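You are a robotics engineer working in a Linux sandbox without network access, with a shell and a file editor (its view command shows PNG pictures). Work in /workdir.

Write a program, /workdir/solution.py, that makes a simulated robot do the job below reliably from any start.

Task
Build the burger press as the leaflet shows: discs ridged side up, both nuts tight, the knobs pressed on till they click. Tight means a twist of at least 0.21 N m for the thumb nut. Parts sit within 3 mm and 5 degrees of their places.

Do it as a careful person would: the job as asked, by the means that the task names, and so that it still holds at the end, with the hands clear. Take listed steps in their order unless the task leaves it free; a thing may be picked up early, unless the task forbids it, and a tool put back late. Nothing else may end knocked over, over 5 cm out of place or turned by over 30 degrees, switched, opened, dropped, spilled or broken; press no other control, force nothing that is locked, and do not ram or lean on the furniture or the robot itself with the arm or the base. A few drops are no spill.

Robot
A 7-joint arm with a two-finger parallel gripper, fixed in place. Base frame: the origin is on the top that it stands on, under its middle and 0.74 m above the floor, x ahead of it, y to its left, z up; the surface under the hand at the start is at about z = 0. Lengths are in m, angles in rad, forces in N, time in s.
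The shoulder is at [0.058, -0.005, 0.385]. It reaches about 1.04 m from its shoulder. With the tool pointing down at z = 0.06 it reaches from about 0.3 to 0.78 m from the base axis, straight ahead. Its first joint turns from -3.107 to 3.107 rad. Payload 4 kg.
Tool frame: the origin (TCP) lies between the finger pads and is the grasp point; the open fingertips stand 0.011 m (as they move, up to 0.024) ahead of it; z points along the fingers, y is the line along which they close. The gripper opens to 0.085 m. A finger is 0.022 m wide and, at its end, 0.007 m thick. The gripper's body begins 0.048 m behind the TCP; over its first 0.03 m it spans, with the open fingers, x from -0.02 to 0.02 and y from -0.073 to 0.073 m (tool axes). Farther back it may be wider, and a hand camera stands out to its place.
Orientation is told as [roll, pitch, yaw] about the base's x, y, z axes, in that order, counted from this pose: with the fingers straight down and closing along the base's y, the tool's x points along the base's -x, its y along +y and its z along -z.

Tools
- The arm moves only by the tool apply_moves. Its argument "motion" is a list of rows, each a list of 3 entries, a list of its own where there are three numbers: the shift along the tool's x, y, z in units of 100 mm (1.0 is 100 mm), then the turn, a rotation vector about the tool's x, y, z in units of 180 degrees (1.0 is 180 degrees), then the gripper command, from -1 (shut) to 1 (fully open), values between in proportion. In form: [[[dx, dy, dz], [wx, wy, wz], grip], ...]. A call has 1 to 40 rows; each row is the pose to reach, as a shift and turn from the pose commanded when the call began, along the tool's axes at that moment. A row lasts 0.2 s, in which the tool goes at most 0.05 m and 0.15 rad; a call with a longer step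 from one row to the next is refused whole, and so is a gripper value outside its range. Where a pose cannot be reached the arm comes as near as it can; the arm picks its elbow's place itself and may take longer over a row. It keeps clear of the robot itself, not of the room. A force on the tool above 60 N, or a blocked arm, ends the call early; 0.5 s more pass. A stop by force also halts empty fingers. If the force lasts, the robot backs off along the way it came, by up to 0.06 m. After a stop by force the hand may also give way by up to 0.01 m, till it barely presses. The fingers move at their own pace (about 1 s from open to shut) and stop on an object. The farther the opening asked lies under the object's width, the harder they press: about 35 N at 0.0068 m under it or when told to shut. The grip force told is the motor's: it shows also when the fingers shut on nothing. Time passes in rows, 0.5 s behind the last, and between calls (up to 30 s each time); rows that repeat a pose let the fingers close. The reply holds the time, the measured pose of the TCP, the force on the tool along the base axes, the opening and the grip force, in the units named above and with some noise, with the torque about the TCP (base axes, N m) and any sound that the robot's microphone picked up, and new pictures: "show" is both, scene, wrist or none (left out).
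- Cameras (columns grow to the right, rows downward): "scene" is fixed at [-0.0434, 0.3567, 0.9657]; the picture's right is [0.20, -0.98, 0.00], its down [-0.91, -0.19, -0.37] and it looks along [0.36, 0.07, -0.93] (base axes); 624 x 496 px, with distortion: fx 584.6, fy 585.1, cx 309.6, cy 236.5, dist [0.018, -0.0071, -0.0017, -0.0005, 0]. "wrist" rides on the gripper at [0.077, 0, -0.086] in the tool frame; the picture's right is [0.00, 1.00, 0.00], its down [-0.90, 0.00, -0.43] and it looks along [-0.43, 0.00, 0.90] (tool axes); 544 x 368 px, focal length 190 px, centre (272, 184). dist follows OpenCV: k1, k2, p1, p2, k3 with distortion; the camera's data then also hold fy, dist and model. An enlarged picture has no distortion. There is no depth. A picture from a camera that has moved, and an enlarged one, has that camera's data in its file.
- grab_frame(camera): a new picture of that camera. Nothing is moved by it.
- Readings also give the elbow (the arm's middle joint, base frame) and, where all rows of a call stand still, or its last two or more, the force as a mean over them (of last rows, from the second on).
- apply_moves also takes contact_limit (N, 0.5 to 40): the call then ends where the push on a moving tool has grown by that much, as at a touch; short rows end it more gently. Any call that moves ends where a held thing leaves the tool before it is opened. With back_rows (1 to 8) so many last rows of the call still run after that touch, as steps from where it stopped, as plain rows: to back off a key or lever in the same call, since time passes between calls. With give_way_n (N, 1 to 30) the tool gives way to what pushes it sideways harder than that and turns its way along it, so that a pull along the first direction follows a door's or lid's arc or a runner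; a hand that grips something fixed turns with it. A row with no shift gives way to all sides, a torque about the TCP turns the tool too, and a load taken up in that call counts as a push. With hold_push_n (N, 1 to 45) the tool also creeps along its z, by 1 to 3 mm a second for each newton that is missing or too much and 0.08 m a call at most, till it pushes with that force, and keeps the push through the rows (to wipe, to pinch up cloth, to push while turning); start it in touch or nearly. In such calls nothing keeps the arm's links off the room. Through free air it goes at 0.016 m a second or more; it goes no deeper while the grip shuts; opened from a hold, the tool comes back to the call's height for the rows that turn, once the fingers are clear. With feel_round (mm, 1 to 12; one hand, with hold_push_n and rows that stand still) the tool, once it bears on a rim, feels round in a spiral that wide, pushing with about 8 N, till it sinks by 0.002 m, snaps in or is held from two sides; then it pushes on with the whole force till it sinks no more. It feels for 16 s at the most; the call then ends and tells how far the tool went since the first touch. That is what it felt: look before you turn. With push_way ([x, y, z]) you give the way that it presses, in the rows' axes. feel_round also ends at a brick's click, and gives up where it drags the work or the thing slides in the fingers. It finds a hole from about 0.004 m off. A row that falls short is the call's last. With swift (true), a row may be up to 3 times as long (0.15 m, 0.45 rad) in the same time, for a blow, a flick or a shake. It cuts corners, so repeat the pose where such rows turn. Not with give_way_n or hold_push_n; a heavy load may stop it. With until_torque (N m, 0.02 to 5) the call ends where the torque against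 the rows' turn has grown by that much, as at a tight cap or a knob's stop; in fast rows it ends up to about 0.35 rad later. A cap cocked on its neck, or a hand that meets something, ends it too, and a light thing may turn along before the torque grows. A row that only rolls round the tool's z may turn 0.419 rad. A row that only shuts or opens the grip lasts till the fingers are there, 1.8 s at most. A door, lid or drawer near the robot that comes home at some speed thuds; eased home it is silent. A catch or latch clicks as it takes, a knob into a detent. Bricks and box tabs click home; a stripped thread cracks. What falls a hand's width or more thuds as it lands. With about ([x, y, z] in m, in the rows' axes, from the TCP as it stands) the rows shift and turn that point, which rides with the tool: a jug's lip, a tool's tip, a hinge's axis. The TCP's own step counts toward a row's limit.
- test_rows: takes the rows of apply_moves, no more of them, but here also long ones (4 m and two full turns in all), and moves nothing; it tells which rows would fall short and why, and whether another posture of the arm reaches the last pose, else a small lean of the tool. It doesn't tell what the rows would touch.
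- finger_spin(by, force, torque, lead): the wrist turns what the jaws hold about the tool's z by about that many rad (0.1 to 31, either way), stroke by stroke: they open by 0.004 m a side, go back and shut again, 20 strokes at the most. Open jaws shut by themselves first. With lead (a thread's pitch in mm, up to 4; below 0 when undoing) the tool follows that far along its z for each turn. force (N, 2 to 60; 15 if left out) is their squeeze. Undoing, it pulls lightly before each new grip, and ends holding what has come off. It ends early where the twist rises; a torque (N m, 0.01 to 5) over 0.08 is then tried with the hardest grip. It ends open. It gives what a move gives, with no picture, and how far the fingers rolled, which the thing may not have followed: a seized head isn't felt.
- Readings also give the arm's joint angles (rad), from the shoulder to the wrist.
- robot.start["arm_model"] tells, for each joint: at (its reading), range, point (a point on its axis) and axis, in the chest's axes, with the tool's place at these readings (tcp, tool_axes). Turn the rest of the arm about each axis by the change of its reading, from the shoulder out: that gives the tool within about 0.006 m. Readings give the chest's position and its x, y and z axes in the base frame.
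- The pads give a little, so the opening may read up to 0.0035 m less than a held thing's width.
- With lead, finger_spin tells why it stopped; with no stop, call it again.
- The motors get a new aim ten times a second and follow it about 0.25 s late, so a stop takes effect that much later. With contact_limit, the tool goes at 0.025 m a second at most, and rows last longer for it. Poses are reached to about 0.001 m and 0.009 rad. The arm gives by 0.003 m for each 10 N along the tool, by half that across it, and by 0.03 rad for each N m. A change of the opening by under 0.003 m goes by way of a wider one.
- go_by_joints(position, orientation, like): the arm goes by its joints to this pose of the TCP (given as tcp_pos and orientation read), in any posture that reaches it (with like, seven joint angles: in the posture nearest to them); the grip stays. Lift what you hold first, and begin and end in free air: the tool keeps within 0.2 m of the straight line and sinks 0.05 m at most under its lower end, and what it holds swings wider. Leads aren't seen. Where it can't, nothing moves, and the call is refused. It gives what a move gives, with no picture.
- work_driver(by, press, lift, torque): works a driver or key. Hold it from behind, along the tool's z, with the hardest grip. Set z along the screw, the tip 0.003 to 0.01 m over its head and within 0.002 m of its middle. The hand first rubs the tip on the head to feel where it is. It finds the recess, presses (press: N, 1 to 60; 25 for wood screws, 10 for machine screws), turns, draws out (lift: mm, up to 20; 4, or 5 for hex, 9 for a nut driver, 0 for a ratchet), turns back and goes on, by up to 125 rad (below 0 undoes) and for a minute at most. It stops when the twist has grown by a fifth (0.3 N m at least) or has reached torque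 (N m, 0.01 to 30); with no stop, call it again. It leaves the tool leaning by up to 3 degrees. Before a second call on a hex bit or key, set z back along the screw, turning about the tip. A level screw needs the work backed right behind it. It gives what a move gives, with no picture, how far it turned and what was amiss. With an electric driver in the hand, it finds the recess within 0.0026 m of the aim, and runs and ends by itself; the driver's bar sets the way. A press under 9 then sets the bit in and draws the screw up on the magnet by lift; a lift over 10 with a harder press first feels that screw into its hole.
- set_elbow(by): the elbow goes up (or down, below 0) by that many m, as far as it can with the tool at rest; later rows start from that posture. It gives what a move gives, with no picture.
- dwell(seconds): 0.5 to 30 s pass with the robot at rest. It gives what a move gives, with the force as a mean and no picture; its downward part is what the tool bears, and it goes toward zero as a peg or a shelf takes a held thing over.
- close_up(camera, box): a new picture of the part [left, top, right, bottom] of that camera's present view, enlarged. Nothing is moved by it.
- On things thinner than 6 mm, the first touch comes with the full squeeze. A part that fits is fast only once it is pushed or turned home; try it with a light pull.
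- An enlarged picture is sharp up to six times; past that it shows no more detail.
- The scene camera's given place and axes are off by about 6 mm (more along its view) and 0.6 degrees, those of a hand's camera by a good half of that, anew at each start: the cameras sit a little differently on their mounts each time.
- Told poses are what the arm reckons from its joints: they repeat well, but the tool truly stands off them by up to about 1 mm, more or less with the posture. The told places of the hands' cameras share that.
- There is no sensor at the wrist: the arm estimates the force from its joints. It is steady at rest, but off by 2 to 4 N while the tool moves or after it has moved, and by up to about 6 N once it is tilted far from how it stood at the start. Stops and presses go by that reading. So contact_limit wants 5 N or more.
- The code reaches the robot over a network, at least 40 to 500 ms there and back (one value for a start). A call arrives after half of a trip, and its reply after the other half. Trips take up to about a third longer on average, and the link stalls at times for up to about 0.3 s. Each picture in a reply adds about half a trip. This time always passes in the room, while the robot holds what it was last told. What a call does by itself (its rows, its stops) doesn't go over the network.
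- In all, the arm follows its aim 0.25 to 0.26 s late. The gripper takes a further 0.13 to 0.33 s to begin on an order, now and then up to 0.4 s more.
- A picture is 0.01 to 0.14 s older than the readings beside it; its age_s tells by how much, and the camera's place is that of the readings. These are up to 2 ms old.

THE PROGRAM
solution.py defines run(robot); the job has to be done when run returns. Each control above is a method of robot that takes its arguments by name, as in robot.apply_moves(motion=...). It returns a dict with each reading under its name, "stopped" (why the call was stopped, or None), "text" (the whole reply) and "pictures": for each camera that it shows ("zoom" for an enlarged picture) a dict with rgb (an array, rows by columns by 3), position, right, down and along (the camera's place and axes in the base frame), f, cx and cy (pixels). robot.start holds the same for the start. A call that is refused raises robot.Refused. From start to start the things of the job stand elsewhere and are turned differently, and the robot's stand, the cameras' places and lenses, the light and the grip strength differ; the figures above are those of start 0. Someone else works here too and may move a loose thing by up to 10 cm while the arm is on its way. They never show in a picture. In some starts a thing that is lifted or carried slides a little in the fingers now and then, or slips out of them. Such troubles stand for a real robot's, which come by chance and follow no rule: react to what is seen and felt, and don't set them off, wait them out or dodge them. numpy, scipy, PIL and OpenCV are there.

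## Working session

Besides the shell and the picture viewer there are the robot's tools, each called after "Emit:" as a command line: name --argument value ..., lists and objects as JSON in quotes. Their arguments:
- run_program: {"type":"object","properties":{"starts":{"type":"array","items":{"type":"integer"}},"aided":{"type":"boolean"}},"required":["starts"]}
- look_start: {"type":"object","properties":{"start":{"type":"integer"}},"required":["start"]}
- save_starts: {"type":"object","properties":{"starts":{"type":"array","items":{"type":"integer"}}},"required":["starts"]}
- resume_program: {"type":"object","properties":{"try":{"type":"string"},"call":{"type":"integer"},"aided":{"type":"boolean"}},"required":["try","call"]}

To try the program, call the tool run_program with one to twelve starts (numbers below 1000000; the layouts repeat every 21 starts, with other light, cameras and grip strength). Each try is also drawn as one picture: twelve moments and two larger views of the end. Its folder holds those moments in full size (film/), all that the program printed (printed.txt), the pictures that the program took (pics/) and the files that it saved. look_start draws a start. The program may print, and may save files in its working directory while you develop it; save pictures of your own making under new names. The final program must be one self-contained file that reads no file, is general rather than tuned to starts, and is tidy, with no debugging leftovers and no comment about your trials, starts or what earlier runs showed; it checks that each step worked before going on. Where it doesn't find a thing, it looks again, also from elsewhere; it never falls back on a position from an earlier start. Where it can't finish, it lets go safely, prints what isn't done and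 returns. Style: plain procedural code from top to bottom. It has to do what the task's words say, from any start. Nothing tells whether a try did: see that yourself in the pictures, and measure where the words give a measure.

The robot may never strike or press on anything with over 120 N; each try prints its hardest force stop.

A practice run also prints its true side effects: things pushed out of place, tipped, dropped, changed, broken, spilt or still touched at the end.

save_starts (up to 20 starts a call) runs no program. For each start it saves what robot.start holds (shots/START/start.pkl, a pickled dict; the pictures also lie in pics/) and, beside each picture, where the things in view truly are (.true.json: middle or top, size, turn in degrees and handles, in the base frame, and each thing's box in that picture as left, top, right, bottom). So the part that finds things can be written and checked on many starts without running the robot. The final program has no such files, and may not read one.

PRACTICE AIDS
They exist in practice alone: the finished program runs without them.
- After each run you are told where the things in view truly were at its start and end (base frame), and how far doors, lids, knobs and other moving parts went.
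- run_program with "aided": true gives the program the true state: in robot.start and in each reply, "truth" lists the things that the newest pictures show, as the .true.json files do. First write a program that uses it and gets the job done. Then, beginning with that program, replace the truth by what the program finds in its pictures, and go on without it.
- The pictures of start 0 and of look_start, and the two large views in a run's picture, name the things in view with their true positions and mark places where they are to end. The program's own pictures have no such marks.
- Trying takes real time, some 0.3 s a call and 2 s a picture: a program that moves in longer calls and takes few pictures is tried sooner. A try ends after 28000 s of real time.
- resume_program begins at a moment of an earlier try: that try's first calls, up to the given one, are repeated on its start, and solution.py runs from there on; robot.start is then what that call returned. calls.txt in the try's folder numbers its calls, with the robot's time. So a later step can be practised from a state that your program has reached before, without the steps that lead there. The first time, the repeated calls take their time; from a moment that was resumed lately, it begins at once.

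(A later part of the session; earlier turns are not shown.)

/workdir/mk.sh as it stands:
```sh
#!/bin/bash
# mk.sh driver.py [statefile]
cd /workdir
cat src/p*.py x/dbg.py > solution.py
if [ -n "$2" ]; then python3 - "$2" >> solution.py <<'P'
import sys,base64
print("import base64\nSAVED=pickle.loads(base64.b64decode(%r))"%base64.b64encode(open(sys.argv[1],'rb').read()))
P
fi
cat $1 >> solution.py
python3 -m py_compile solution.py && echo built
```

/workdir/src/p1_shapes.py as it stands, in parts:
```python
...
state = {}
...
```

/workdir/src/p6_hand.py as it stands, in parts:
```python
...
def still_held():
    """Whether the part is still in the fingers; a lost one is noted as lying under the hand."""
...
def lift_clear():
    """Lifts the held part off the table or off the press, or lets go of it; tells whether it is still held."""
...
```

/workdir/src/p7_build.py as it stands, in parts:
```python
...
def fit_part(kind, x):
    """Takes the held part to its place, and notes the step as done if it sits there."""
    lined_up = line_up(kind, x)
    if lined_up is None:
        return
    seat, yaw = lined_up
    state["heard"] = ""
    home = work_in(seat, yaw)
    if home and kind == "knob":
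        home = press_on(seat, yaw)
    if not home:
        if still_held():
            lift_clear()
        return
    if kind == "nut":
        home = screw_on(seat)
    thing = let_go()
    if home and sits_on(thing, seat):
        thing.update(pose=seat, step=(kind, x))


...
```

```bash
cd /workdir && cat src/p5_look.py src/p6_hand.py
```

```text
# ---------------------------------------------------------------------------
# Looking round
# ---------------------------------------------------------------------------
# Where the hand goes in a search: bearing from the work, lean, distance from the shoulder and height
LOOKOUTS = [(0, 0.1, 0.35, 0.5), (-0.5, 0.2, 0.4, 0.45), (-1.0, -0.2, 0.3, 0.35), (-1.6, -0.3, 0.25, 0.25),
            (-0.5, -0.4, 0.25, 0.25), (0.5, -0.3, 0.3, 0.3), (0.9, 0.2, 0.4, 0.45), (0.4, 0.4, 0.55, 0.45),
            (-0.7, 0.5, 0.6, 0.4)]


def loose(kinds):
    """The known parts of those kinds that are not yet built in."""
    return [thing for thing in state["things"] if thing["kind"] in kinds and "step" not in thing]


def forget(thing):
    state["things"] = [other for other in state["things"] if other is not thing]


def middle_of(thing):
    return part_middle(thing["kind"], thing["pose"])


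def unaccounted(kind):
    return COUNTS[kind] - sum(thing["kind"] == kind for thing in state["things"])


def add_things(found):
    """Notes the parts found, as far as some of their kind are unaccounted for."""
    for thing in found:
        if unaccounted(thing["kind"]) > 0 and not any(overlap(thing, other) for other in loose([thing["kind"]])):
            doubts = [spot for kind, spot in state["mistaken"] if kind == thing["kind"]]
            if thing["score"] > SURE or all(norm(spot - middle_of(thing)) > 0.02 for spot in doubts):
                state["things"].append(thing)


def fit_camera(views):
    """Finds how the camera sits on the hand, and where the base is, from the base's posts and bosses.

    Returns the typical miss in pixels."""
    base = state["base"]
    for reach in (0.012, 0.002):
        seen = []
        for view in views:
            rough = fit("base", base["pose"], [view], freedom(reach / 3, reach / 3), reach)
            for name, x in BASE_PINS:
                pin = fit(name, rough @ pose_of(x * EX), [view], freedom([0.0007, 0.0007, 0], 0), 0.002)
                top = EZ * part_height(name)
                if in_sight(view, place(pin, top), 12) and edge_scores(name, pin, [view])[0] > 0.35:
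                    seen.append((view, x * EX + top, project(view, place(pin, top))))
        if len(seen) < 10:
            return np.inf
        start = base["pose"]

        def misses(x):
            state["camera_fix"] = pose_of(x[:3], turn(x[3:6]))
            base["pose"] = start @ pose_of([x[6], x[7], 0], turn(EZ * x[8]))
            pixels = [project(view, place(base["pose"], point)) - pixel for view, point, pixel in seen]
            return np.concatenate(pixels + [30 * x[:6]])

        left = misses(least_squares(misses, np.zeros(9), loss="soft_l1", f_scale=0.4, x_scale=MM).x)
    return np.median(np.abs(left))


def calibrate(overviews):
    """Looks at the base with the hand turned every way, and fits the camera to those views."""
    base, views, earlier = state["base"], [], []
    for twist in (-2.3, -1.2, 0, 1.2, 2.3):
        if go_to_see(place(base["pose"], 0.05 * EZ), 0.25, earlier[-2:], [base], (twist - 0.2, twist + 0.2)):
            for side in (-1, 1):
                views.append(snap(place(base["pose"], [(side * MOULD_X, 0, 0.02), (side * POST_X, 0, 0.1)]), 0.025))
            earlier.append(views[-1])
    return len(earlier) > 2 and fit_camera(overviews + views) < 1


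def work_bearing(scene):
    """The bearing of the spot that the scene camera looks at."""
    eye, along = np.array(scene["position"]), np.array(scene["along"])
    return bearing_of(eye - along * eye[2] / along[2])


def survey(out, height):
    """Maps the table, calibrates the camera on the base and notes the parts; tells whether that worked."""
    ahead = state["ahead"]
    side = 1 if bearing_and_twist(state["tool"])[0] > ahead else -1
    area = state["area"] = (SHOULDER + 0.3 * heading(ahead), 0.9)
    state.update(things=[], boards=[], room=[], camera_fix=np.eye(4))
    lift_to(0.4)
    plan = [(0.75, 0.3), (0.25, 0.1), (-0.25, 0.1), (-0.75, 0.3)]
    views = [view for view in (overview(ahead + side * off, lean, out, height) for off, lean in plan) if view]
    if len(views) < 2:
        return False
    learn_light(views)
    pose = find_box(views, area, "base") if map_room(views, area) else None
    if pose is None:
        return False
    state["base"] = {"kind": "base", "pose": pose}
    state["things"] = [state["base"]]
    unknown_parts = (pose_of([0, 0, 0]), np.array([3, 3, 0.1]))
    state["boards"] = [unknown_parts]
    calibrated = calibrate(views)
    state["boards"] = []
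    if not calibrated or not map_room(views, area):
        return False
    for kind in ("dark board", "pale board"):
        pose = find_box(views, area, kind)
        if pose is not None:
            state["boards"] += [(middle, half + [2 * MM, 2 * MM, 0]) for middle, half in solids_of(kind, pose)]
    for _ in range(2):
        add_things(find_parts(views, area, filter(unaccounted, COUNTS)))
    return True


def search(kind):
    """Looks over the table from one place after another till a loose part of that kind shows."""
    views, found = [], []
    for off, lean, out, height in islice(state["lookouts"], len(LOOKOUTS)):
        view = overview(state["ahead"] + off, lean, out, height)
        if view:
            views = views[-1:] + [view]
            found += find_parts(views, state["area"], [kind], True)
            add_things(thing for thing in found if thing["score"] > LIKELY)
        if loose([kind]):
            return True
    add_things(sorted(found, key=lambda thing: -thing["score"]))
    return bool(loose([kind]))


def snap_part(kind, pose, margin):
    return snap(place(pose, part_points(kind)), margin)


def spot_again(thing, view):
    """The pose at which a wide view shows a part that has left its place, or None."""
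    found = find_parts([view], (middle_of(thing), 0.24), [thing["kind"]], True, thing)
    return found[0]["pose"] if found else None


def nudged(kind, pose, view):
    """The pose, shifted by no more than the arm's own error to where the view shows the part."""
    seen = fit(kind, pose, [view], freedom([MM, MM, 0], 0), 0.003)
    return seen if norm(seen[:3, 3] - pose[:3, 3]) < 0.0025 else pose


def inspect(thing):
    """Measures a loose part from two sides; tells whether it was found."""
    kind, taken, good = thing["kind"], [], []
    for _ in range(6):
        if not go_to_see(middle_of(thing), 0.28 if kind in ("bridge", "punch") else 0.23, taken[-3:], [thing]):
            unwind()
            continue
        view = snap_part(kind, thing["pose"], 0.025)
        taken.append(view)
        pose = settle(kind, thing["pose"], good + [view], True)[1]
        seen = dict(thing, pose=nudged(kind, pose, view))
        if likeness(kind, seen["pose"], [view]) < LIKELY or is_another(seen, [view], thing):
            moved = spot_again(thing, snap_part(kind, thing["pose"], 0.13))
            if moved is None:
                continue
            good, view = [], snap_part(kind, moved, 0.025)
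            pose = settle(kind, moved, [view], True)[1]
        good = [other for other in good + [view] if likeness(kind, nudged(kind, pose, other), [other]) > LIKELY]
        if good:
            thing["pose"] = pose
        if len(good) > 1:
            return True
    return False


# ---------------------------------------------------------------------------
# Picking up and putting down
# ---------------------------------------------------------------------------
# In mm: the width, the heights between which the fingers may bear, the height
# of the spot to grip, and how far behind the fingertips that spot best lies.
GRIPS = {"disc": (53, 0, 10, 6, 3.5), "ring": (59, 0, 36, 24, 12), "punch": (12, 15, 86, 68, 18),
         "sleeve": (22, 0, 48, 34, 13), "bridge": (34, 0, 12, 7, 4.5), "nut": (29, 5, 18, 12, 7),
         "knob": (34, 15, 25, 20, 11)}
GRIPS = {name: np.array(sizes) * MM for name, sizes in GRIPS.items()}
STRAIGHT = 0.12


def width_in_hand(kind, held):
    """How wide a part is between the fingers: across it, or from face to face."""
    return part_height(kind) if abs(held[1, 2]) > 0.7 else GRIPS[kind][0]


def bearing_length(kind, held):
    """Over what length the pads bear on a part that has this pose in the hand."""
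    width, low, high = GRIPS[kind][:3]
    heights = np.linspace(low, high, 21)
    lengths = []
    for along in np.linspace(-0.1, 0.1, 51) if kind == "bridge" else [0]:
        x, _, z = place(held, np.outer(heights, EZ) + along * EX).T
        depth = fingertip(width) - z
        lengths.append(((np.abs(x) < 0.0095) & (depth > 0.0005) & (depth < 0.035)).mean() * (high - low))
    return max(lengths)


def resting_hand(kind, held, tilt):
    """The tool's pose that lays a held part on the origin, its axis tilted so far from upright."""
    axis = hand_axes(0) @ held[:3, 2]
    tool = pose_of([0, 0, 0], swing(axis, -leaning(np.arctan2(-axis[1], -axis[0]), tilt)) @ hand_axes(0))
    middle, points = part_middle(kind, tool @ held), place(tool @ held, part_points(kind))
    return shifted(tool, -np.array([middle[0], middle[1], points[:, 2].min()]))


def can_rest(kind, held, tilt):
    balls = hand_balls(width_in_hand(kind, held))
    heights = place(resting_hand(kind, held, tilt), balls[:, :3])[:, 2]
    return np.all(heights - 1.15 * balls[:, 3] > 0.0018)


def ready_to_fit(kind, held):
    """Whether a part with this pose in the hand can go to its place without being put down first."""
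    off = abs(place(held, EZ * GRIPS[kind][3])[0])
    upright = EZ @ hand_axes(0, leaning(0, state["lean"]))
    return (angle_between(held[:3, 2], upright) < STRAIGHT and off < (0.017 if kind == "bridge" else 0.0075)
            and bearing_length(kind, held) > 0.003)


def ways_to_hold(kind):
    """Poses of a part in the hand from which it can be fitted or set down, each with a cost."""
    width, _, _, spot, best_depth = GRIPS[kind]
    offsets = np.outer([0, -4, 4, -8, 8], [MM, 0, 0])
    if kind == "bridge":
        offsets = np.outer([0, -8, 8, -15, 15, -35, 35, -70, 70, -106, 106], [0, MM, 0])
    if kind == "punch":
        offsets = np.vstack([offsets, np.outer([18, -15, -28, -41], [0, 0, MM])])
    ways, balls = [], hand_balls(width)
    for pitch in np.radians(np.r_[-150:151:10]):
        axes = (hand_axes(0) @ turn(EY * pitch)).T
        for (aside, along, up), short in product(offsets, np.array([0, 1.5, 3, 5, 7, 10, 13]) * MM):
            held = pose_of([aside, 0, fingertip(width) - best_depth + short], axes) @ pose_of([along, 0, -spot - up])
            length = bearing_length(kind, held)
            if length < 0.004 or up < 0 and clearance([np.eye(4)], balls, solids_of(kind, held)[1:])[0] < 0.003:
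                continue
            steps = (0 if ready_to_fit(kind, held) and not up else 1 if can_rest(kind, held, 0)
                     else 2 if kind != "bridge" and can_rest(kind, held, np.pi / 2) else None)
            if steps is not None:
                cost = 5 * steps + abs(pitch) + 60 * abs(aside + along + up) + 120 * short + 0.012 / length
                ways.append((cost, held))
    return ways


def ways_by_faces(kind):
    """Poses of a part that the fingers hold by its two faces, only to move it, each with a cost."""
    height, radius = part_height(kind), part_points(kind)[:, 1].max()
    ways = []
    for side, pitch, depth in product((-1, 1), (0, -0.4, 0.4), (0.017, 0.012)):
        rim = pose_of(EZ * (fingertip(height) - depth), turn(EY * pitch))
        held = rim @ pose_of(EZ * radius, turn(EX * side * np.pi / 2)) @ pose_of(-EZ * height / 2)
        ways.append((16 + abs(pitch) - 100 * depth, held))
    return ways


def grasp_frames(kind, pose):
    """Poses that are as good as the part's own for gripping it, each with a cost."""
    frames, spins = [(0, pose)], np.arange(24) * np.pi / 12
    if kind in ("ring", "sleeve") and pose[2, 2] < 0.5:
        frames.append((0, pose @ pose_of(EZ * part_height(kind), turn(EX * np.pi))))
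    if kind == "bridge":
        roll, middle, spins = np.arctan2(pose[2, 1], pose[2, 2]), EZ * part_height(kind) / 2, (0, np.pi)
        frames += [(3 * abs(back), pose @ pose_of(middle, turn(-EX * back)) @ pose_of(-middle))
                   for back in (roll / 2, roll) if abs(back) < 0.7]
    else:
        frames = [(0, frame @ pose_of([0, 0, 0], turn(EZ * np.arctan2(frame[2, 1], frame[2, 0]))))
                  for _, frame in frames]
    return [(cost, frame @ pose_of([0, 0, 0], turn(EZ * spin))) for cost, frame in frames for spin in spins]


def roomy_grasps(thing, ways):
    """The grasps in those ways that have room all round, as (cost, tool pose, opening)."""
    frame_costs, frames = map(np.array, zip(*grasp_frames(thing["kind"], thing["pose"])))
    way_costs, ways = map(np.array, zip(*ways))
    width, solids = width_in_hand(thing["kind"], ways[0]), obstacles([thing])
    tools = (frames[:, None] @ np.linalg.inv(ways)).reshape(-1, 4, 4)
    costs = (frame_costs[:, None] + way_costs).ravel()
    good = (tools[:, 2, 2] < -0.4) & in_reach(tools)
    tools, costs = tools[good], costs[good]
    twist = np.abs(bearing_and_twist(tools)[1])
    costs += 0.2 * twist + 3 * np.maximum(twist - 2.2, 0) + 2 * np.abs(tools[:, 2, 1]) + 2 * (1 + tools[:, 2, 2])
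    costs += 0.7 * ~in_reach(tools, -0.012)
    for failed in thing.get("failed", []):
        costs += 4 * (np.abs(tools[:, :3, 1] @ failed[:3, 1]) > 0.9) * (tools[:, :3, 2] @ failed[:3, 2] > 0.97)
    order, plans = np.argsort(costs), []
    while len(order) and len(plans) < 600:
        batch, order = order[:900], order[900:]
        batch = batch[lowest(tools[batch], hand_balls(width)) > 0.0017]
        for gap, gap_cost in ((0.007, 0), (0.003, 0.8)):
            balls = hand_balls(width + 2 * gap)
            room = np.minimum(*(clearance(tools[batch] @ pose_of(-EZ * back), balls, solids) for back in (0, 0.03)))
            good = (room > 0.0015) & (lowest(tools[batch], balls * [1, 1, 1, 1.15]) > 0.0017)
            totals = costs[batch] + gap_cost + 250 * np.maximum(0.012 - room, 0)
            plans += [(total, tools[i], width + 2 * gap) for total, i in zip(totals[good], batch[good])]
    return plans


def plan_grasps(thing):
    """Tool poses and openings that take the part, the best first and no two alike."""
    plans, chosen = roomy_grasps(thing, ways_to_hold(thing["kind"])), []
    if thing["kind"] != "punch":
        plans += roomy_grasps(thing, ways_by_faces(thing["kind"]))
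    for _, tool, opening in sorted(plans, key=lambda plan: plan[0]):
        if len(chosen) < 12 and all(np.abs(tool - other)[:3, :3].max() > 0.15 for other, _ in chosen):
            chosen.append((tool, opening))
    return chosen


def still_held():
    """Whether the part is still in the fingers; a lost one is noted as lying under the hand."""
    thing = state["held"]
    if thing is not None and state["opening"] < width_in_hand(thing["kind"], thing["pose"]) - 0.005:
        note(state["robot"].dwell(seconds=1))
    if thing is not None and state["opening"] < 0.004:
        print(f"A {thing['kind']} slipped out of the fingers.")
        state["held"] = None
        spot = (state["tool"] @ thing["pose"])[:3, 3] * [1, 1, 0]
        state["things"].insert(0, {"kind": thing["kind"], "pose": pose_of(spot)})
        set_opening(FULL_OPEN)
    return state["held"] is not None


def look_in_hand():
    """Measures how the held part sits in the fingers; tells whether it was seen there."""
    if not still_held():
        return False
    kind, held = state["held"]["kind"], state["held"]["pose"]
    points = place(held, part_points(kind))
    view = snap(place(state["tool"], points[points[:, 0] > -0.03]), 0.012)
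    tool, grip = state["tool"], place(held, EZ * GRIPS[kind][3]) * [kind != "bridge", 1, 1]
    results = []
    for pitch, play in ((0, 1), (0, 4), (-0.2, 4), (0.2, 4), (-0.45, 4), (0.45, 4)):
        start = tool @ pose_of(grip, turn(EY * pitch)) @ shifted(held, -grip)
        basis = freedom(np.array([play, 0.4, play]) * MM, [0.005, 0.025 * play, 0.005], tool[:3, :3])
        pose = fit(kind, start, [view], basis, 0.0025 * play)
        results.append((np.nan_to_num(edge_scores(kind, pose, [view])[0]) - 0.01 * play, pose))
    score, pose = max(results, key=lambda result: result[0])
    if score > 0.36:
        state["held"]["pose"] = np.linalg.inv(tool) @ pose
    return score > 0.36


def drag_clear():
    """Draws a bridge that is held by one end to where it has more room, and leaves it there."""
    balls, solids = carried_balls(), obstacles()
    ways = [[shifted(state["tool"], EZ * 0.004 + heading(angle) * length) for length in np.arange(10) * 0.01]
            for angle in np.arange(16) * np.pi / 8]
    merits = [20 * np.minimum(clearance(way, balls, solids + state["boards"]), 0).sum() + in_reach(way).all()
              + on_table(spread(way, balls), 0.02).all() + clearance(way, balls, solids)[-1] for way in ways]
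    follow(ways[np.argmax(merits)], 0.005, contact_limit=15)
    shift_by(EZ * (0.002 - lowest([state["tool"]], hand_balls(state["opening"]))[0]), 0.003, contact_limit=10)
    if still_held():
        let_go()


def lift_clear():
    """Lifts the held part off the table or off the press, or lets go of it; tells whether it is still held."""
    kind, held = state["held"]["kind"], state["held"]["pose"]
    points = place(state["tool"] @ held, part_points(kind))
    if kind == "bridge" and abs(local(held, EZ * fingertip(state["opening"]))[0]) > 0.055:
        drag_clear()
    elif over_base(points):
        if not feel_way(shifted(state["tool"], EZ * max(0.14 - points[:, 2].min(), 0.01)), 0.005, 12) and still_held():
            let_go()
    else:
        lifted = shifted(state["tool"], EZ * 0.014)
        follow([lifted, lifted @ pose_of(-EZ * 0.03)], stride=0.015)
    return still_held()


def pick_up(thing):
    """Takes a measured part and lifts it clear; tells whether it is in the hand."""
    kind = thing["kind"]
    for grasp, opening in plan_grasps(thing):
        engaged = fingertip(opening) - local(grasp, place(thing["pose"], part_points(kind)))[:, 2].min()
        entry = grasp @ pose_of(-EZ * min(engaged + 0.008, 0.06))
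        before = entry @ pose_of(-EZ * 0.025)
        if abs(state["opening"] - opening) > 0.003:
            set_opening(opening)
        if travel(before, [entry, grasp]) and (not wrist_turned_over() or travel(before, [entry, grasp])):
            break
    else:
        thing["blocked"] = thing.get("blocked", 0) + 1
        return False
    view = snap_part(kind, thing["pose"], 0.012)
    if not edge_scores(kind, nudged(kind, thing["pose"], view), [view])[0] > 0.38:
        return False
    thing.setdefault("failed", []).append(grasp)
    if not follow([entry]):
        return False
    follow([grasp], contact_limit=9)
    if norm(state["tool"][:3, 3] - grasp[:3, 3]) < 0.0035:
        set_opening(0)
        held = np.linalg.inv(state["tool"]) @ thing["pose"]
        if -0.004 < state["opening"] - width_in_hand(kind, held) < 0.003:
            forget(thing)
            state["held"] = {"kind": kind, "pose": held}
            return lift_clear()
        set_opening(opening)
    follow([before], stride=0.02)
    return False


def let_go(gap=0.005, back=0.05):
    """Opens the fingers a little and draws them off the part; returns the part."""
    thing = {"kind": state["held"]["kind"], "pose": state["tool"] @ state["held"]["pose"]}
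    if state["grip"] == -1:
        set_opening(max(state["opening"], width_in_hand(thing["kind"], state["held"]["pose"])) + 2 * gap)
    state["held"] = None
    state["things"].insert(0, thing)
    follow([state["tool"] @ pose_of(-EZ * (back + 0.025 * (thing["kind"] == "punch")))], stride=0.025)
    return thing


def free_spots(kind, held, tilt):
    """Tool poses that lay the held part on bare table where it can be taken up again, the best first."""
    spots = np.array([SHOULDER * [1, 1, 0] + out * heading(state["ahead"] + off)
                      for out in np.arange(0.32, 0.67, 0.03) for off in np.arange(-1.5, 1.5, 0.06)])
    solids = obstacles() + state["boards"]
    spots = spots[on_table(spots, 0.07) & (distance_to(solids, spots) > 0.035)]
    rest = resting_hand(kind, held, tilt)
    retake = pose_of(rest[:3, 3], hand_axes(0, unit(-(rest @ held)[:3, 2] - 1.1 * EZ)))
    places = np.array([pose_of(spot, axes) for axes in turn(np.outer(np.arange(12) * np.pi / 6, EZ))
                       for spot in spots]).reshape(-1, 4, 4)
    for pose in (rest, shifted(rest @ pose_of(-EZ * 0.05), EZ * 0.02), retake):
        places = places[in_reach(places @ pose, -0.015)]
    places = places[np.abs(bearing_and_twist(places @ rest)[1]) < 2.2]
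    tools = places @ rest
    outline = spread(tools, place(held, part_points(kind)[::3]))
    room = np.minimum(distance_to(solids, outline), local(state["front"], outline)[..., 1] - 0.04).min(1)
    costs = 40 * np.maximum(0.075 - room, 0) + 2 * norm(tools[:, :3, 3] - state["tool"][:3, 3])
    costs += 0.15 * np.abs(tools - state["tool"])[:, :3, :3].sum((1, 2)) + 5 * ~on_bare_wood(places[:, :3, 3], 0.045)
    places = places[room > 0.015][np.argsort(costs[room > 0.015])][:400]
    tools, balls = places @ rest, hand_balls(width_in_hand(kind, held) + 0.014)
    return tools[(clearance(tools, balls, obstacles()) > 0.015) & (clearance(tools, balls, state["boards"]) > 0.004)
                 & (clearance(places @ retake, balls[balls[:, 0] == 0], obstacles()) > 0.015)]


def put_down():
    """Sets the held part on a free spot, as upright as the hand allows; tells whether the hand is empty."""
    for margin in (0.025, 0.025, 0.012, 0.003, 0.003):
        if not still_held():
            return True
        kind, held = state["held"]["kind"], state["held"]["pose"]
        steady = [0, 0.1, 0.2, 0.35] + [0.6, 0.9] * (kind == "bridge")
        tilts = steady + [np.pi / 2, 1.2, np.pi, angle_between(held[:3, 2], -EZ)]
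        tilt = next((tilt for tilt in tilts if can_rest(kind, held, tilt)), tilts[-1])
        for tool in free_spots(kind, held, tilt)[:60:4]:
            if travel(shifted(tool, EZ * 0.04), [tool], margin) or not still_held():
                break
        else:
            continue
        look_in_hand()
        if state["held"] and np.abs(place(state["held"]["pose"] - held, part_points(kind))).max() < 0.0025:
            if feel_way(shifted(tool, EZ * 0.005), 0.005, 10):
                follow([shifted(tool, -EZ * 0.0012)], stride=0.002, contact_limit=7)
            if still_held():
                let_go(0.006)
    return state["held"] is None


def locate(thing):
    """Measures a part; one that isn't where it was thought to be is forgotten."""
    if inspect(thing):
        return True
    state["mistaken"].append((thing["kind"], middle_of(thing)))
    forget(thing)
    return False


def make_room(thing):
    """Moves away the nearest loose part that crowds this one."""
    points = place(thing["pose"], part_points(thing["kind"]))
    gaps = [(distance_to(solids_of(other["kind"], other["pose"]), points).min(), other)
            for other in loose(COUNTS) if other is not thing]
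    for gap, other in sorted(gaps, key=lambda pair: pair[0])[:3]:
        if gap < 0.12 and locate(other) and pick_up(other):
            look_in_hand()
            put_down()
            return


def fetch(kind):
    """Gets a part of that kind into the hand, held so that it can be fitted; tells whether that worked."""
    for _ in range(16):
        if not put_down() or not (loose([kind]) or search(kind)):
            return False
        thing = min(loose([kind]), key=lambda part: 3 * part.get("blocked", 0) + len(part.get("failed", [])) // 2
                    - 7 * over_base(middle_of(part)))
        if thing.get("blocked"):
            make_room(thing)
        if put_down() and locate(thing) and pick_up(thing) and look_in_hand():
            if ready_to_fit(kind, state["held"]["pose"]):
                return True
    return False
```

```bash
cd /workdir && python3 - <<'E'
p='src/p7_build.py'
s=open(p).read()
a='''    if not home:
        if still_held():
            lift_clear()
        return
'''
b='''    if not home:
        if still_held():
            state["base"]["doubtful"] = True
            lift_clear()
        return
'''
assert a in s
open(p,'w').write(s.replace(a,b))
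E
./mk.sh x/none.py runs/030_start84/state_311.pkl; cat x/none.py; tail -30 runs/030_start84/log.txt | cut -c1-200
```

```text
built

[578] apply_ 1  t=760.2 p=[0.0685,0.4708,0.131] o=[-0.004,-0.002,-1.522] F=[-0.3,-0.7,2.3] T=[0.13,0.17,-0.07] w=0.0248 g=0.0 q=[1.3,0.8,-0.4,1.8,0.4,0.7,-0.3]
[579] apply_ 3 {'contact_limit': 9} t=763.2 p=[0.0686,0.4711,0.0746] o=[-0.004,0.0,-1.53] F=[0.1,1.1,3.7] T=[-0.03,0.09,-0.04] w=0.0248 g=0.0 q=[1.4,0.9,-0.3,1.8,0.4,0.6,-0.3]
[580] apply_ 1  t=764.6 p=[0.0685,0.471,0.0744] o=[0.005,-0.002,-1.531] F=[0.7,0.8,2.5] T=[-0.04,0.16,-0.01] w=0.0115 g=33.9 q=[1.4,0.9,-0.3,1.8,0.4,0.6,-0.3]
[581] apply_ 5  t=766.3 p=[0.0687,0.4709,0.1188] o=[0.005,-0.002,-1.533] F=[0.3,0.4,-0.6] T=[0.06,0.24,-0.1] w=0.0115 g=34.0 q=[1.3,0.8,-0.3,1.8,0.4,0.6,-0.3]
# lift_clear -> True  cpu 0.0 v164
# pick_up punch<[68.5,471.0,0.1] z[-0.001,0.0,1.0]> -> True  cpu 1.7 v164
# look_in_hand -> True ('punch<[0.1,-0.1,74.0] z[-0.002,0.004,-1.0]>', [0.71, 0.72, 0.41, 0.72, 0.17, 0.16]) cpu 0.1 v165
# fetch punch -> True  cpu 3.1 v165
[584] apply_ 12  t=769.8 p=[0.2526,0.4289,0.188] o=[0.002,0.002,-1.571] F=[1.4,-0.5,5.0] T=[0.06,0.36,0.11] w=0.0115 g=33.8 q=[0.9,0.7,-0.4,1.7,0.3,0.8,0.1]
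# go_over punch <[252.7,468.8,32.0] z[0.0,0.0,1.0]> -> 0  cpu 0.0 v165
# look_in_hand -> True ('punch<[0.2,0.0,74.0] z[-0.002,0.003,-1.0]>', [0.77, 0.77, 0.77, 0.77, 0.19, 0.21]) cpu 0.1 v166
   fit sight_seat ring (v167) <[253.4,469.1,20.0] z[0.0,0.0,1.0]> moved [0.7 0.2 0. ] [0.5615]
# sight_seat punch -0.041 -> <[253.4,469.1,32.0] z[0.0,0.0,1.0]>  cpu 0.0 v167
[587] apply_ 5  t=772.1 p=[0.2532,0.4726,0.1498] o=[0.002,0.002,-1.569] F=[-2.1,-4.1,28.4] T=[-0.14,0.39,-0.13] w=0.0115 g=33.7 q=[1.0,0.8,-0.4,1.6,0.4,0.8,0.1]
# line_up punch -0.041 -> None  cpu 0.2 v167
# fit_part punch -0.041 -> None  cpu 0.2 v167
[589] apply_ 10  t=775.1 p=[0.0984,0.4951,0.099] o=[0.0,-0.007,-1.571] F=[-0.5,0.8,1.5] T=[-0.06,0.1,-0.15] w=0.0115 g=33.2 q=[1.3,0.9,-0.3,1.7,0.4,0.7,-0.2]
[591] apply_ 3  t=776.5 p=[0.0686,0.4704,0.1138] o=[0.009,-0.007,-1.572] F=[0.8,1.5,-1.5] T=[-0.15,0.39,-0.13] w=0.0115 g=33.9 q=[1.4,0.8,-0.3,1.8,0.4,0.6,-0.3]
# look_in_hand -> True ('punch<[-5.5,-0.1,71.2] z[0.123,0.006,-0.992]>', [0.37, 0.5, 0.42, 0.29, 0.14, 0.16]) cpu 0.1 v168
[594] apply_ 1  t=778.1 p=[0.0686,0.4663,0.1113] o=[0.005,0.124,-1.574] F=[1.0,0.9,0.3] T=[-0.02,0.37,-0.15] w=0.0115 g=33.9 q=[1.4,0.8,-0.3,1.9,0.5,0.4,-0.5]
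# look_in_hand -> True ('punch<[-4.4,-0.0,70.2] z[0.071,0.004,-0.997]>', [0.53, 0.72, 0.44, 0.72, 0.2, 0.29]) cpu 0.1 v169
[597] apply_ 1  t=779.7 p=[0.0675,0.4696,0.1102] o=[0.0,0.07,-1.569] F=[0.7,-0.4,0.4] T=[0.11,0.3,-0.01] w=0.0115 g=34.1 q=[1.3,0.8,-0.3,1.8,0.5,0.5,-0.4]
# look_in_hand -> True ('punch<[-4.4,-0.0,70.2] z[0.071,0.003,-0.997]>', [0.71, 0.71, 0.37, 0.48, 0.19, 0.18]) cpu 0.1 v170
[599] apply_ 9 {'contact_limit': 10} t=782.5 p=[0.0685,0.4693,0.0753] o=[0.002,0.071,-1.569] F=[-0.5,0.9,0.3] T=[-0.14,0.1,-0.01] w=0.0115 g=33.2 q=[1.4,0.9,-0.3,1.9,0.5,0.4,-0.4]
[600] apply_ 5 {'contact_limit': 7} t=784.1 p=[0.0679,0.4695,0.071] o=[0.0,0.071,-1.569] F=[-0.8,0.4,4.1] T=[0.01,0.29,-0.03] w=0.0115 g=33.5 q=[1.4,0.9,-0.3,1.9,0.5,0.4,-0.4]
[601] apply_ 1  t=785.4 p=[0.0677,0.4693,0.0691] o=[0.009,0.07,-1.568] F=[0.1,0.9,0.2] T=[-0.09,0.15,0.02] w=0.0248 g=0.1 q=[1.4,0.9,-0.3,1.9,0.5,0.4,-0.5]
[602] apply_ 5  t=787.0 p=[0.0673,0.4632,0.1444] o=[0.009,0.071,-1.568] F=[1.1,-0.4,2.0] T=[0.12,0.36,-0.07] w=0.0248 g=0.0 q=[1.3,0.7,-0.4,1.9,0.5,0.6,-0.4]
# let_go 0.006 -> punch<[67.9,470.1,0.7] z[0.003,-0.0,1.0]>  cpu 0.0 v170
# put_down -> True  cpu 1.0 v170
[604] apply_ 5  t=789.0 p=[0.0676,0.4639,0.2995] o=[0.009,0.072,-1.569] F=[-0.1,1.1,-0.8] T=[-0.16,0.11,-0.12] w=0.0248 g=0.0 q=[1.2,0.5,-0.5,1.7,0.3,1.0,-0.2]
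```

Emit:
resume_program --try "030_start84" --call 311 --aided true

```text
start 84: the program ran to its end; ended at 1217 s after 385 calls; force stops 0; side effects: none; picture: runs/031_start84/film.png
truly, at the start (base frame, m): press base middle [0.252, 0.51, 0.051], turned -90.0 degrees; ridged disc middle [0.129, 0.633, 0.006], turned -141.0 degrees; mould ring middle [0.373, 0.524, 0.018], turned -68.0 degrees; press punch middle [0.381, 0.71, 0.058], turned 179.0 degrees; spacer sleeve middle [0.302, 0.093, 0.032], turned 139.0 degrees; ridged disc middle [0.138, 0.538, 0.006], turned -7.0 degrees; mould ring middle [0.397, 0.636, 0.018], turned -10.0 degrees; press punch middle [0.317, 0.818, 0.058], turned 97.0 degrees; spacer sleeve middle [0.366, 0.448, 0.024], turned 72.0 degrees; press bridge middle [0.387, 0.22, 0.024], turned -90.0 degrees; thumb nut middle [0.239, 0.343, 0.017], turned 70.0 degrees; punch knob middle [0.54, 0.252, 0.015], turned -142.0 degrees; thumb nut middle [0.342, 0.225, 0.017], turned -179.0 degrees; punch knob middle [0.25, 0.107, 0.023], turned -134.0 degrees; press parts board middle [0.297, 0.22, 0.009], turned -90.0 degrees
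truly, at the end (base frame, m): press base middle [0.252, 0.51, 0.051], turned -90.0 degrees; mould ring middle [0.252, 0.469, 0.038], turned -39.0 degrees; press punch middle [0.252, 0.552, 0.082], turned -175.0 degrees; mould ring middle [0.253, 0.552, 0.038], turned -174.0 degrees; press punch middle [0.252, 0.469, 0.082], turned 127.0 degrees; press bridge middle [0.251, 0.51, 0.074], turned -90.0 degrees; thumb nut middle [0.252, 0.41, 0.089], turned 80.0 degrees; punch knob middle [0.252, 0.469, 0.135], turned -170.0 degrees; thumb nut middle [0.252, 0.61, 0.089], turned -153.0 degrees; punch knob middle [0.252, 0.552, 0.135], turned -41.0 degrees; press leaflet middle [0.56, 0.519, 0.133], turned -89.0 degrees; mould board middle [0.302, 0.77, 0.004], turned -90.0 degrees; press parts board middle [0.297, 0.22, 0.009], turned -90.0 degrees
A nut is tight at 0.37 N m.
A nut is tight at 0.43 N m.
The burger press is built.
```

```bash
cd /workdir; ./mk.sh x/none.py runs/030_start90/state_470.pkl
```

```text
built
```

Emit:
resume_program --try "030_start90" --call 470 --aided true

```text
start 90: the program ran to its end; ended at 1395 s after 392 calls; force stops 0; side effects: press punch was dropped, not set down; press ring was dropped, not set down; press ring was dropped, not set down; picture: runs/032_start90/film.png
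truly, at the start (base frame, m): press base middle [0.326, 0.129, 0.051], turned 90.0 degrees; ridged disc middle [0.212, 0.142, 0.006], turned -68.0 degrees; mould ring middle [-0.014, 0.295, 0.026], turned 141.0 degrees; press punch middle [0.005, 0.404, 0.058], turned -167.0 degrees; spacer sleeve middle [0.543, 0.255, 0.032], turned -177.0 degrees; ridged disc middle [0.438, 0.064, 0.006], turned 178.0 degrees; mould ring middle [0.096, 0.295, 0.026], turned 145.0 degrees; press punch middle [0.22, 0.377, 0.05], turned 139.0 degrees; spacer sleeve middle [0.494, 0.048, 0.024], turned 176.0 degrees; press bridge middle [0.543, 0.401, 0.022], turned -178.0 degrees; thumb nut middle [0.715, 0.039, 0.009], turned 98.0 degrees; punch knob middle [0.626, 0.302, 0.023], turned 39.0 degrees; thumb nut middle [0.731, 0.404, 0.017], turned 139.0 degrees; punch knob middle [0.82, 0.238, 0.015], turned -116.0 degrees; press leaflet middle [0.35, 0.554, 0.133], turned 2.0 degrees; pump stand middle [0.025, 0.572, 0.05], turned 0.0 degrees
truly, at the end (base frame, m): press base middle [0.326, 0.129, 0.051], turned 90.0 degrees; mould ring middle [0.326, 0.089, 0.038], turned -153.0 degrees; press punch middle [0.326, 0.088, 0.082], turned -174.0 degrees; mould ring middle [0.327, 0.17, 0.038], turned -130.0 degrees; press punch middle [0.327, 0.17, 0.082], turned -15.0 degrees; press bridge middle [0.326, 0.129, 0.074], turned -90.0 degrees; thumb nut middle [0.325, 0.029, 0.089], turned 154.0 degrees; punch knob middle [0.326, 0.088, 0.135], turned 103.0 degrees; thumb nut middle [0.326, 0.229, 0.089], turned -161.0 degrees; punch knob middle [0.327, 0.17, 0.135], turned -47.0 degrees; mould board middle [0.075, 0.296, 0.004], turned 0.0 degrees; press leaflet middle [0.35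, 0.554, 0.133], turned 2.0 degrees; press parts board middle [0.63, 0.297, 0.009], turned 0.0 degrees
A nut is tight at 0.40 N m.
A nut is tight at 0.44 N m.
The burger press is built.
```

```bash
cd /workdir; grep -c "slipped" runs/032_start90/printed.txt; grep -n -i "drop" runs/030_start90/log.txt | cut -c1-120 | head; python3 x/lint.py; cat src/p*.py > solution.py; python3 -m py_compile solution.py; md5sum solution.py; grep -n -E "open\(|pickle|truth|import |print\(" solution.py
```

```text
0
70:# DROP flip [0.615  0.003  0.0858]
201:# DROP disc [0.401  0.0856 0.1674]
273:# DROP ring [0.3021 0.1807 0.1747]
348:# DROP ring [0.2931 0.1531 0.1769]
419:# DROP punch [0.2367 0.3248 0.2178]
614:# DROP punch [0.4721 0.0903 0.2187]
unused ['run']
run undefined {'refusal'}
long []
6a9b1b53a14a3bcdca42de325eee666c  solution.py
2:from itertools import combinations, cycle, islice, product
4:import cv2
5:import numpy as np
6:from numpy.lib.stride_tricks import sliding_window_view
7:from scipy.optimize import least_squares
8:from scipy.spatial.transform import Rotation
1466:        print(f"A {thing['kind']} slipped out of the fingers.")
1813:            print(f"A nut is tight at {twists[-1]:.2f} N m.")
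1917:    print("Not done: " + ", ".join(left) if left else "The burger press is built.")
1928:            print("The press base or the leaflet was not found.")
1930:        print("The robot refused a call:", refusal)
```

```bash
cd /workdir && cat src/p1_shapes.py src/p2_fit.py
```

```text
"""Builds the burger press: discs, rings, punches, sleeves, bridge, thumb nuts, knobs."""
from itertools import combinations, cycle, islice, product

import cv2
import numpy as np
from numpy.lib.stride_tricks import sliding_window_view
from scipy.optimize import least_squares
from scipy.spatial.transform import Rotation

MM = 0.001
EX, EY, EZ = np.eye(3)

# ---------------------------------------------------------------------------
# The parts. A profile is a list of (radius, height) in mm, turned about z.
# ---------------------------------------------------------------------------
PROFILES = {
    "disc": [(0, 5), (9.5, 5), (9.5, 0), (26.5, 0), (26.5, 10), (24.6, 12.3), (0, 12.3)],
    "ring": [(27.1, 1.5), (27.9, 0), (29.5, 0), (29.5, 36), (27.9, 36), (27.1, 34.5), (27.1, 1.5)],
    "punch": [(0, 0), (24.5, 0), (26.5, 2), (26.5, 12), (6, 12), (6, 86.5), (4.5, 88), (4, 88), (4, 98.8),
              (2.8, 100), (0, 100)],
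    "sleeve": [(5.4, 1.5), (6.9, 0), (11, 0), (11, 48), (6.9, 48), (5.4, 46.5), (5.4, 1.5)],
    "nut": [(4.6, 1.6), (5.3, 0), (9, 0), (9, 5), (14.5, 5), (14.5, 18), (5.3, 18), (4.6, 16.4), (4.6, 1.6)],
    "knob": [(0, 12.3), (4.2, 12.3), (4.2, 1.5), (5.7, 0), (10, 0), (10, 12), (17, 15), (17, 25), (12, 30), (0, 30)],
    "stem": [(6, 15), (6, 86.5), (4.5, 88), (4, 88), (4, 100), (0, 100)],
    "rod": [(6, 74), (6, 86.5), (4.5, 88), (4, 88), (4, 98.8), (2.8, 100), (0, 100)],
    "post": [(4.8, 77), (4, 78), (4, 100.3), (3, 102), (0, 102)],
    "boss": [(8.8, 20), (8.8, 22.5), (7.1, 25), (0, 25)],
}
PROFILES = {name: np.array(points) * MM for name, points in PROFILES.items()}
COUNTS = {"disc": 2, "ring": 2, "punch": 2, "sleeve": 2, "bridge": 1, "nut": 2, "knob": 2}
MOULD_X, POST_X, POST_TOP = 41 * MM, 100 * MM, 102 * MM
BOXES = {"base": (239, 99, 19.5), "bridge": (231.7, 33.7, 12), "dark board": (190, 270, 8),
         "pale board": (260, 260, 8), "rib": (8, 60, 10), "leaflet": (420, 324, 1)}
BOXES = {name: np.array(size) * MM for name, size in BOXES.items()}
RIBS = np.array([(-70, 90, 8), (70, 90, 8)]) * MM
BASE_PINS = [("post", -POST_X), ("boss", -MOULD_X), ("boss", MOULD_X), ("post", POST_X)]
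BRIDGE_HOLES = [(-POST_X, 5.5 * MM), (-MOULD_X, 6.8 * MM), (MOULD_X, 6.8 * MM), (POST_X, 5.5 * MM)]

# ---------------------------------------------------------------------------
# The robot
# ---------------------------------------------------------------------------
SHOULDER = np.array([0.06, 0.0, 0.385])
UPPER_ARM, FOREARM, HAND = 0.4208, 0.3144, 0.3095
PICTURE, FOCUS = np.array([544, 368]), 190.2
MOUNT = np.array([[0, -0.902585, -0.430511, 0.077], [1, 0, 0, 0], [0, -0.430511, 0.902585, -0.086], [0, 0, 0, 1]])
FULL_OPEN = 0.085

# What is known about the robot and the table; run() fills it.
state = {}


# ---------------------------------------------------------------------------
# Geometry. A pose is a 4 x 4 matrix.
# ---------------------------------------------------------------------------
def norm(v):
    return np.linalg.norm(v, axis=-1)


def unit(v):
    return v / np.maximum(norm(v), 1e-12)[..., None]


def turn(vector):
    return Rotation.from_rotvec(vector).as_matrix()


def turn_vector(matrix):
    return Rotation.from_matrix(matrix[:3, :3]).as_rotvec()


def angle_between(a, b):
    return np.arctan2(norm(np.cross(a, b)), a @ b)


def swing(a, b):
    """The shortest turn from direction a to direction b."""
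    axis = np.cross(a, b)
    return turn(unit(axis if norm(axis) > 1e-9 else EX) * angle_between(a, b))


def heading(angle):
    return np.array([np.cos(angle), np.sin(angle), 0.0])


def wrap(angle):
    return (angle + np.pi) % (2 * np.pi) - np.pi


def pose_of(position, axes=np.eye(3)):
    pose = np.eye(4)
    pose[:3, :3], pose[:3, 3] = axes, position
    return pose


def shifted(pose, shift):
    return pose_of(pose[:3, 3] + shift, pose[:3, :3])


def place(pose, points):
    return np.asarray(points) @ pose[:3, :3].T + pose[:3, 3]


def local(pose, points):
    return (np.asarray(points) - pose[:3, 3]) @ pose[:3, :3]


# ---------------------------------------------------------------------------
# Fitting a part's edges to pictures
# ---------------------------------------------------------------------------
def make_view(picture):
    """A picture with its camera, and a pyramid of it for edge searches."""
    axes = Rotation.from_matrix(np.column_stack([picture[k] for k in ("right", "down", "along")])).as_matrix()
    rgb = np.ascontiguousarray(picture["rgb"], dtype=np.uint8)
    levels = [cv2.GaussianBlur(24 * np.sqrt(rgb.astype(np.float32) + 16), (0, 0), 0.7)]
    for _ in range(3):
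        levels.append(cv2.pyrDown(levels[-1]))
    grain = [np.median(norm(level[2::3, ::3] - level[:-2:3, ::3])) / 2 for level in levels]
    return {"rgb": rgb, "levels": levels, "grain": grain, "told": pose_of(picture["position"], axes),
            "f": picture["f"], "centre": np.array([picture["cx"], picture["cy"]]) - 0.5, "opening": None}


def camera_of(view):
    return view["told"] @ state["camera_fix"]


def project(view, points):
    seen = local(camera_of(view), points)
    return view["centre"] + view["f"] * seen[..., :2] / np.maximum(seen[..., 2:], 1e-3)


def in_sight(view, points, margin=3):
    """Which points lie inside the picture and not behind the fingers."""
    pixels = project(view, points)
    size = np.array(view["rgb"].shape[1::-1])
    good = np.all((pixels > margin) & (pixels < size - 1 - margin), axis=-1)
    if view["opening"] is None:
        return good
    mount = MOUNT @ state["camera_fix"]
    eye = mount[:3, 3]
    ray = place(mount, local(camera_of(view), points)) - eye
    ray[np.abs(ray) < 1e-9] = 1e-9
    half, tip = view["opening"] / 2 + MM, fingertip(view["opening"]) + MM
    for side in (-1, 1):
        for x, y, z in ((0.012, 0.012, tip), (0.02, 0.03, tip - 0.036)):
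            a = (np.array([-x, side * half, -0.08]) - eye) / ray
            b = (np.array([x, side * (half + y), z]) - eye) / ray
            enter, leave = np.minimum(a, b).max(-1), np.maximum(a, b).min(-1)
            good &= ~((enter < leave) & (enter < 1) & (leave > 0))
    return good


def circle_edge(radius, height, spacing):
    count = int(np.clip(2 * np.pi * radius / spacing, 14, 70))
    angles = (np.arange(count) + 0.5) * 2 * np.pi / count
    c, s = np.cos(angles), np.sin(angles)
    return np.column_stack([radius * c, radius * s, np.full(count, height), -s, c, 0 * c])


def line_edge(a, b, spacing):
    count = max(1, int(norm(b - a) / spacing))
    points = a + np.outer((np.arange(count) + 0.5) / count, b - a)
    return np.hstack([points, np.tile(unit(b - a), (count, 1))])


def hidden_by(profile, points, eye):
    """Which points the turned body hides from the eye."""
    ray = unit(eye - points)
    rise = np.where(np.abs(ray[:, 2:]) < 1e-3, 1e-3, ray[:, 2:])
    slope = (ray[:, :2] / rise)[:, None]
    (r, z), (dr, dz) = profile[:-1].T, np.diff(profile, axis=0).T
    start = points[:, None, :2] + slope * (z - points[:, 2:])[..., None]
    step = slope * dz[:, None]
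    a = (step ** 2).sum(-1) - dr ** 2 + 1e-18
    b = (start * step).sum(-1) - r * dr
    root = b * b - a * ((start ** 2).sum(-1) - r ** 2)
    hidden = np.zeros(len(points), bool)
    for sign in (-1, 1):
        s = (sign * np.sqrt(np.abs(root)) - b) / a
        ahead = (z + s * dz - points[:, 2:]) / rise
        hidden |= ((root > 0) & (s > 0) & (s < 1) & (ahead > 0.5 * MM)).any(1)
    return hidden


def turned_edges(profile, eye, spacing):
    """Visible creases and outlines of a turned body, as rows of point and tangent."""
    edges = [circle_edge(r, z, spacing) for r, z in np.unique(profile, axis=0) if r > 0]
    bearing, distance = np.arctan2(eye[1], eye[0]), norm(eye[:2])
    for (r, low), (r_next, high) in zip(profile[:-1], profile[1:]):
        if r == r_next and high - low > 3 * MM and distance > r + 0.15 * abs(eye[2]):
            for sign in (-1, 1):
                foot = r * heading(bearing + sign * np.arccos(r / distance))
                edges.append(line_edge(foot + low * EZ, foot + high * EZ, spacing * norm(eye) / distance))
    edges = np.vstack(edges)
    return edges[~hidden_by(profile, edges[:, :3], eye)]


def box_edges(size, eye, spacing):
    """Visible edges of a box that stands on the origin."""
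    middle, axes, edges = EZ * size[2] / 2, np.diag(size / 2), []
    for i, j, k in ((0, 1, 2), (1, 2, 0), (2, 0, 1)):
        for a in (-1, 1):
            for b in (-1, 1):
                if a * (eye - middle)[j] > size[j] / 2 or b * (eye - middle)[k] > size[k] / 2:
                    centre = middle + a * axes[j] + b * axes[k]
                    edges.append(line_edge(centre - axes[i], centre + axes[i], spacing))
    return np.vstack(edges)


def model_edges(kind, eye):
    """The edges of a part that show from the eye, in the part's own axes."""
    if kind in PROFILES:
        return turned_edges(PROFILES[kind], eye, PROFILES[kind][:, 0].max() / 12 + 0.6 * MM)
    along, size = np.eye(6)[0], BOXES[kind]
    edges = [box_edges(size, eye, size.sum() / 55)]
    if kind == "bridge":
        edges += [circle_edge(r, size[2] * (eye[2] > 0), 1.6 * MM) + x * along for x, r in BRIDGE_HOLES]
    if kind == "base":
        edges += [turned_edges(PROFILES[name], eye - x * EX, 1.5 * MM) + x * along for name, x in BASE_PINS]
    return np.vstack(edges)


def edge_matches(kind, pose, view, reach):
    """For each model point in sight, the picture's strongest edges across it within reach."""
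    camera = camera_of(view)
    edges = model_edges(kind, local(pose, camera[:3, 3]))
    points, tangents = place(pose, edges[:, :3]), edges[:, 3:] @ pose[:3, :3].T
    good = in_sight(view, points)
    if good.sum() < max(12, 0.2 * len(good)):
        return None
    points, tangents = points[good], tangents[good]
    pixels = project(view, points)
    along = unit(project(view, points + 1e-4 * tangents) - pixels)
    across = along[:, ::-1] * [-1, 1]
    span = reach * view["f"] / np.median(local(camera, points)[:, 2])
    level = int(np.clip(np.ceil(np.log2(span / 10)), 0, 3))
    half = int(np.clip(span / 2 ** level, 3, 16)) + 2
    steps = np.arange(-half, half + 1)
    grid = pixels[:, None] / 2 ** level + steps[:, None] * across[:, None]
    lines = [cv2.remap(view["levels"][level], (grid + k * along[:, None]).astype(np.float32), None,
                       cv2.INTER_LINEAR, borderMode=cv2.BORDER_REPLICATE) for k in (-1.2, 0, 1.2)]
    mean = sum(lines) / 3
    slope = norm(mean[:, 2:] - mean[:, :-2]) / 2
    left, top, right = slope[:, :-2], slope[:, 1:-1], slope[:, 2:]
    clean = np.maximum(top - norm(lines[2] - lines[0])[:, 2:-2] / 2, 0) * ((top > left) & (top >= right))
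    floor = 1.0 + 1.2 * view["grain"][level]
    strength = clean ** 2 / (clean ** 2 + floor ** 2) * (0.75 + 0.25 * np.minimum(clean / 15, 1))
    offset = steps[2:-2] + np.clip(0.5 * (right - left) / np.maximum(2 * top - left - right, 1e-6), -0.5, 0.5)
    best = np.argsort(-strength, axis=1)[:, :4]
    pull = np.column_stack([((project(view, points + 1e-5 * axis) - pixels) * across).sum(1) for axis in np.eye(3)])
    return {"points": points, "pull": pull * 1e5 / 2 ** level, "share": good.mean(),
            "offset": np.take_along_axis(offset, best, 1), "strength": np.take_along_axis(strength, best, 1)}


def edge_support(found):
    """How well the picture bears out each of the matched points, from 0 to 1."""
    blur = max(0.8, 0.25 * MM * np.median(norm(found["pull"])))
    return (found["strength"] * np.exp(-0.5 * (found["offset"] / blur) ** 2)).max(1)


def edge_scores(kind, pose, views):
    """Per picture, the share of the model's edges that it bears out; nan where the part is out of sight."""
    matches = (edge_matches(kind, pose, view, MM) for view in views)
    return np.array([edge_support(found).mean() if found else np.nan for found in matches])


def freedom(shift, tilt, axes=np.eye(3)):
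    """How far a fit may shift (m) and turn (rad) along the given axes."""
    basis = np.zeros((6, 6))
    basis[:3, :3], basis[3:, 3:] = axes * shift, axes * tilt
    return basis


def fit(kind, pose, views, basis, reach, tries=24):
    """Moves the pose within the freedom given till the model's edges lie on those of the pictures."""
    chance = np.random.default_rng(0)
    moved = np.zeros(6)
    for stage, reach in enumerate((reach, max(reach / 2.5, MM), MM, 0.7 * MM)):
        found = [m for m in (edge_matches(kind, pose, view, reach) for view in views) if m]
        if not found:
            break
        points, pull, offset, strength = (np.vstack([m[key] for m in found])
                                          for key in ("points", "pull", "offset", "strength"))
        middle = points.mean(0)
        lever = np.hstack([pull, np.cross(points - middle, pull)]) @ basis
        squares = (lever[:, :, None] * lever[:, None]).reshape(-1, 36)
        guesses = chance.normal(size=(tries if stage < 2 else 1, 6)) * (0.7, 0.3, 0, 0)[stage]
        guesses[0] = 0
        for blur in (2.5, 2, 1.6, 1.3, 1, 0.8, 0.8) if stage < 2 else (1.2, 1, 0.8):
            miss = offset.T[:, None] - guesses @ lever.T
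            weight = strength.T[:, None] / (1 + 0.25 * (miss / blur) ** 2) ** 3
            nearest = weight.argmax(0)[None]
            miss, weight = np.take_along_axis(miss, nearest, 0)[0], weight.max(0)
            stiff = 2 * blur ** 2
            left = (weight @ squares).reshape(-1, 6, 6) + stiff * np.eye(6)
            right = (weight * miss) @ lever - stiff * (guesses + moved)
            guesses = guesses + np.linalg.solve(left, right[..., None])[..., 0]
        best = guesses[np.argmax(weight.sum(1) - 0.5 * ((guesses + moved) ** 2).sum(1))]
        moved += best
        shift, spin = np.split(basis @ best, 2)
        pose = pose_of(middle + shift, turn(spin)) @ shifted(pose, -middle)
    return pose
```

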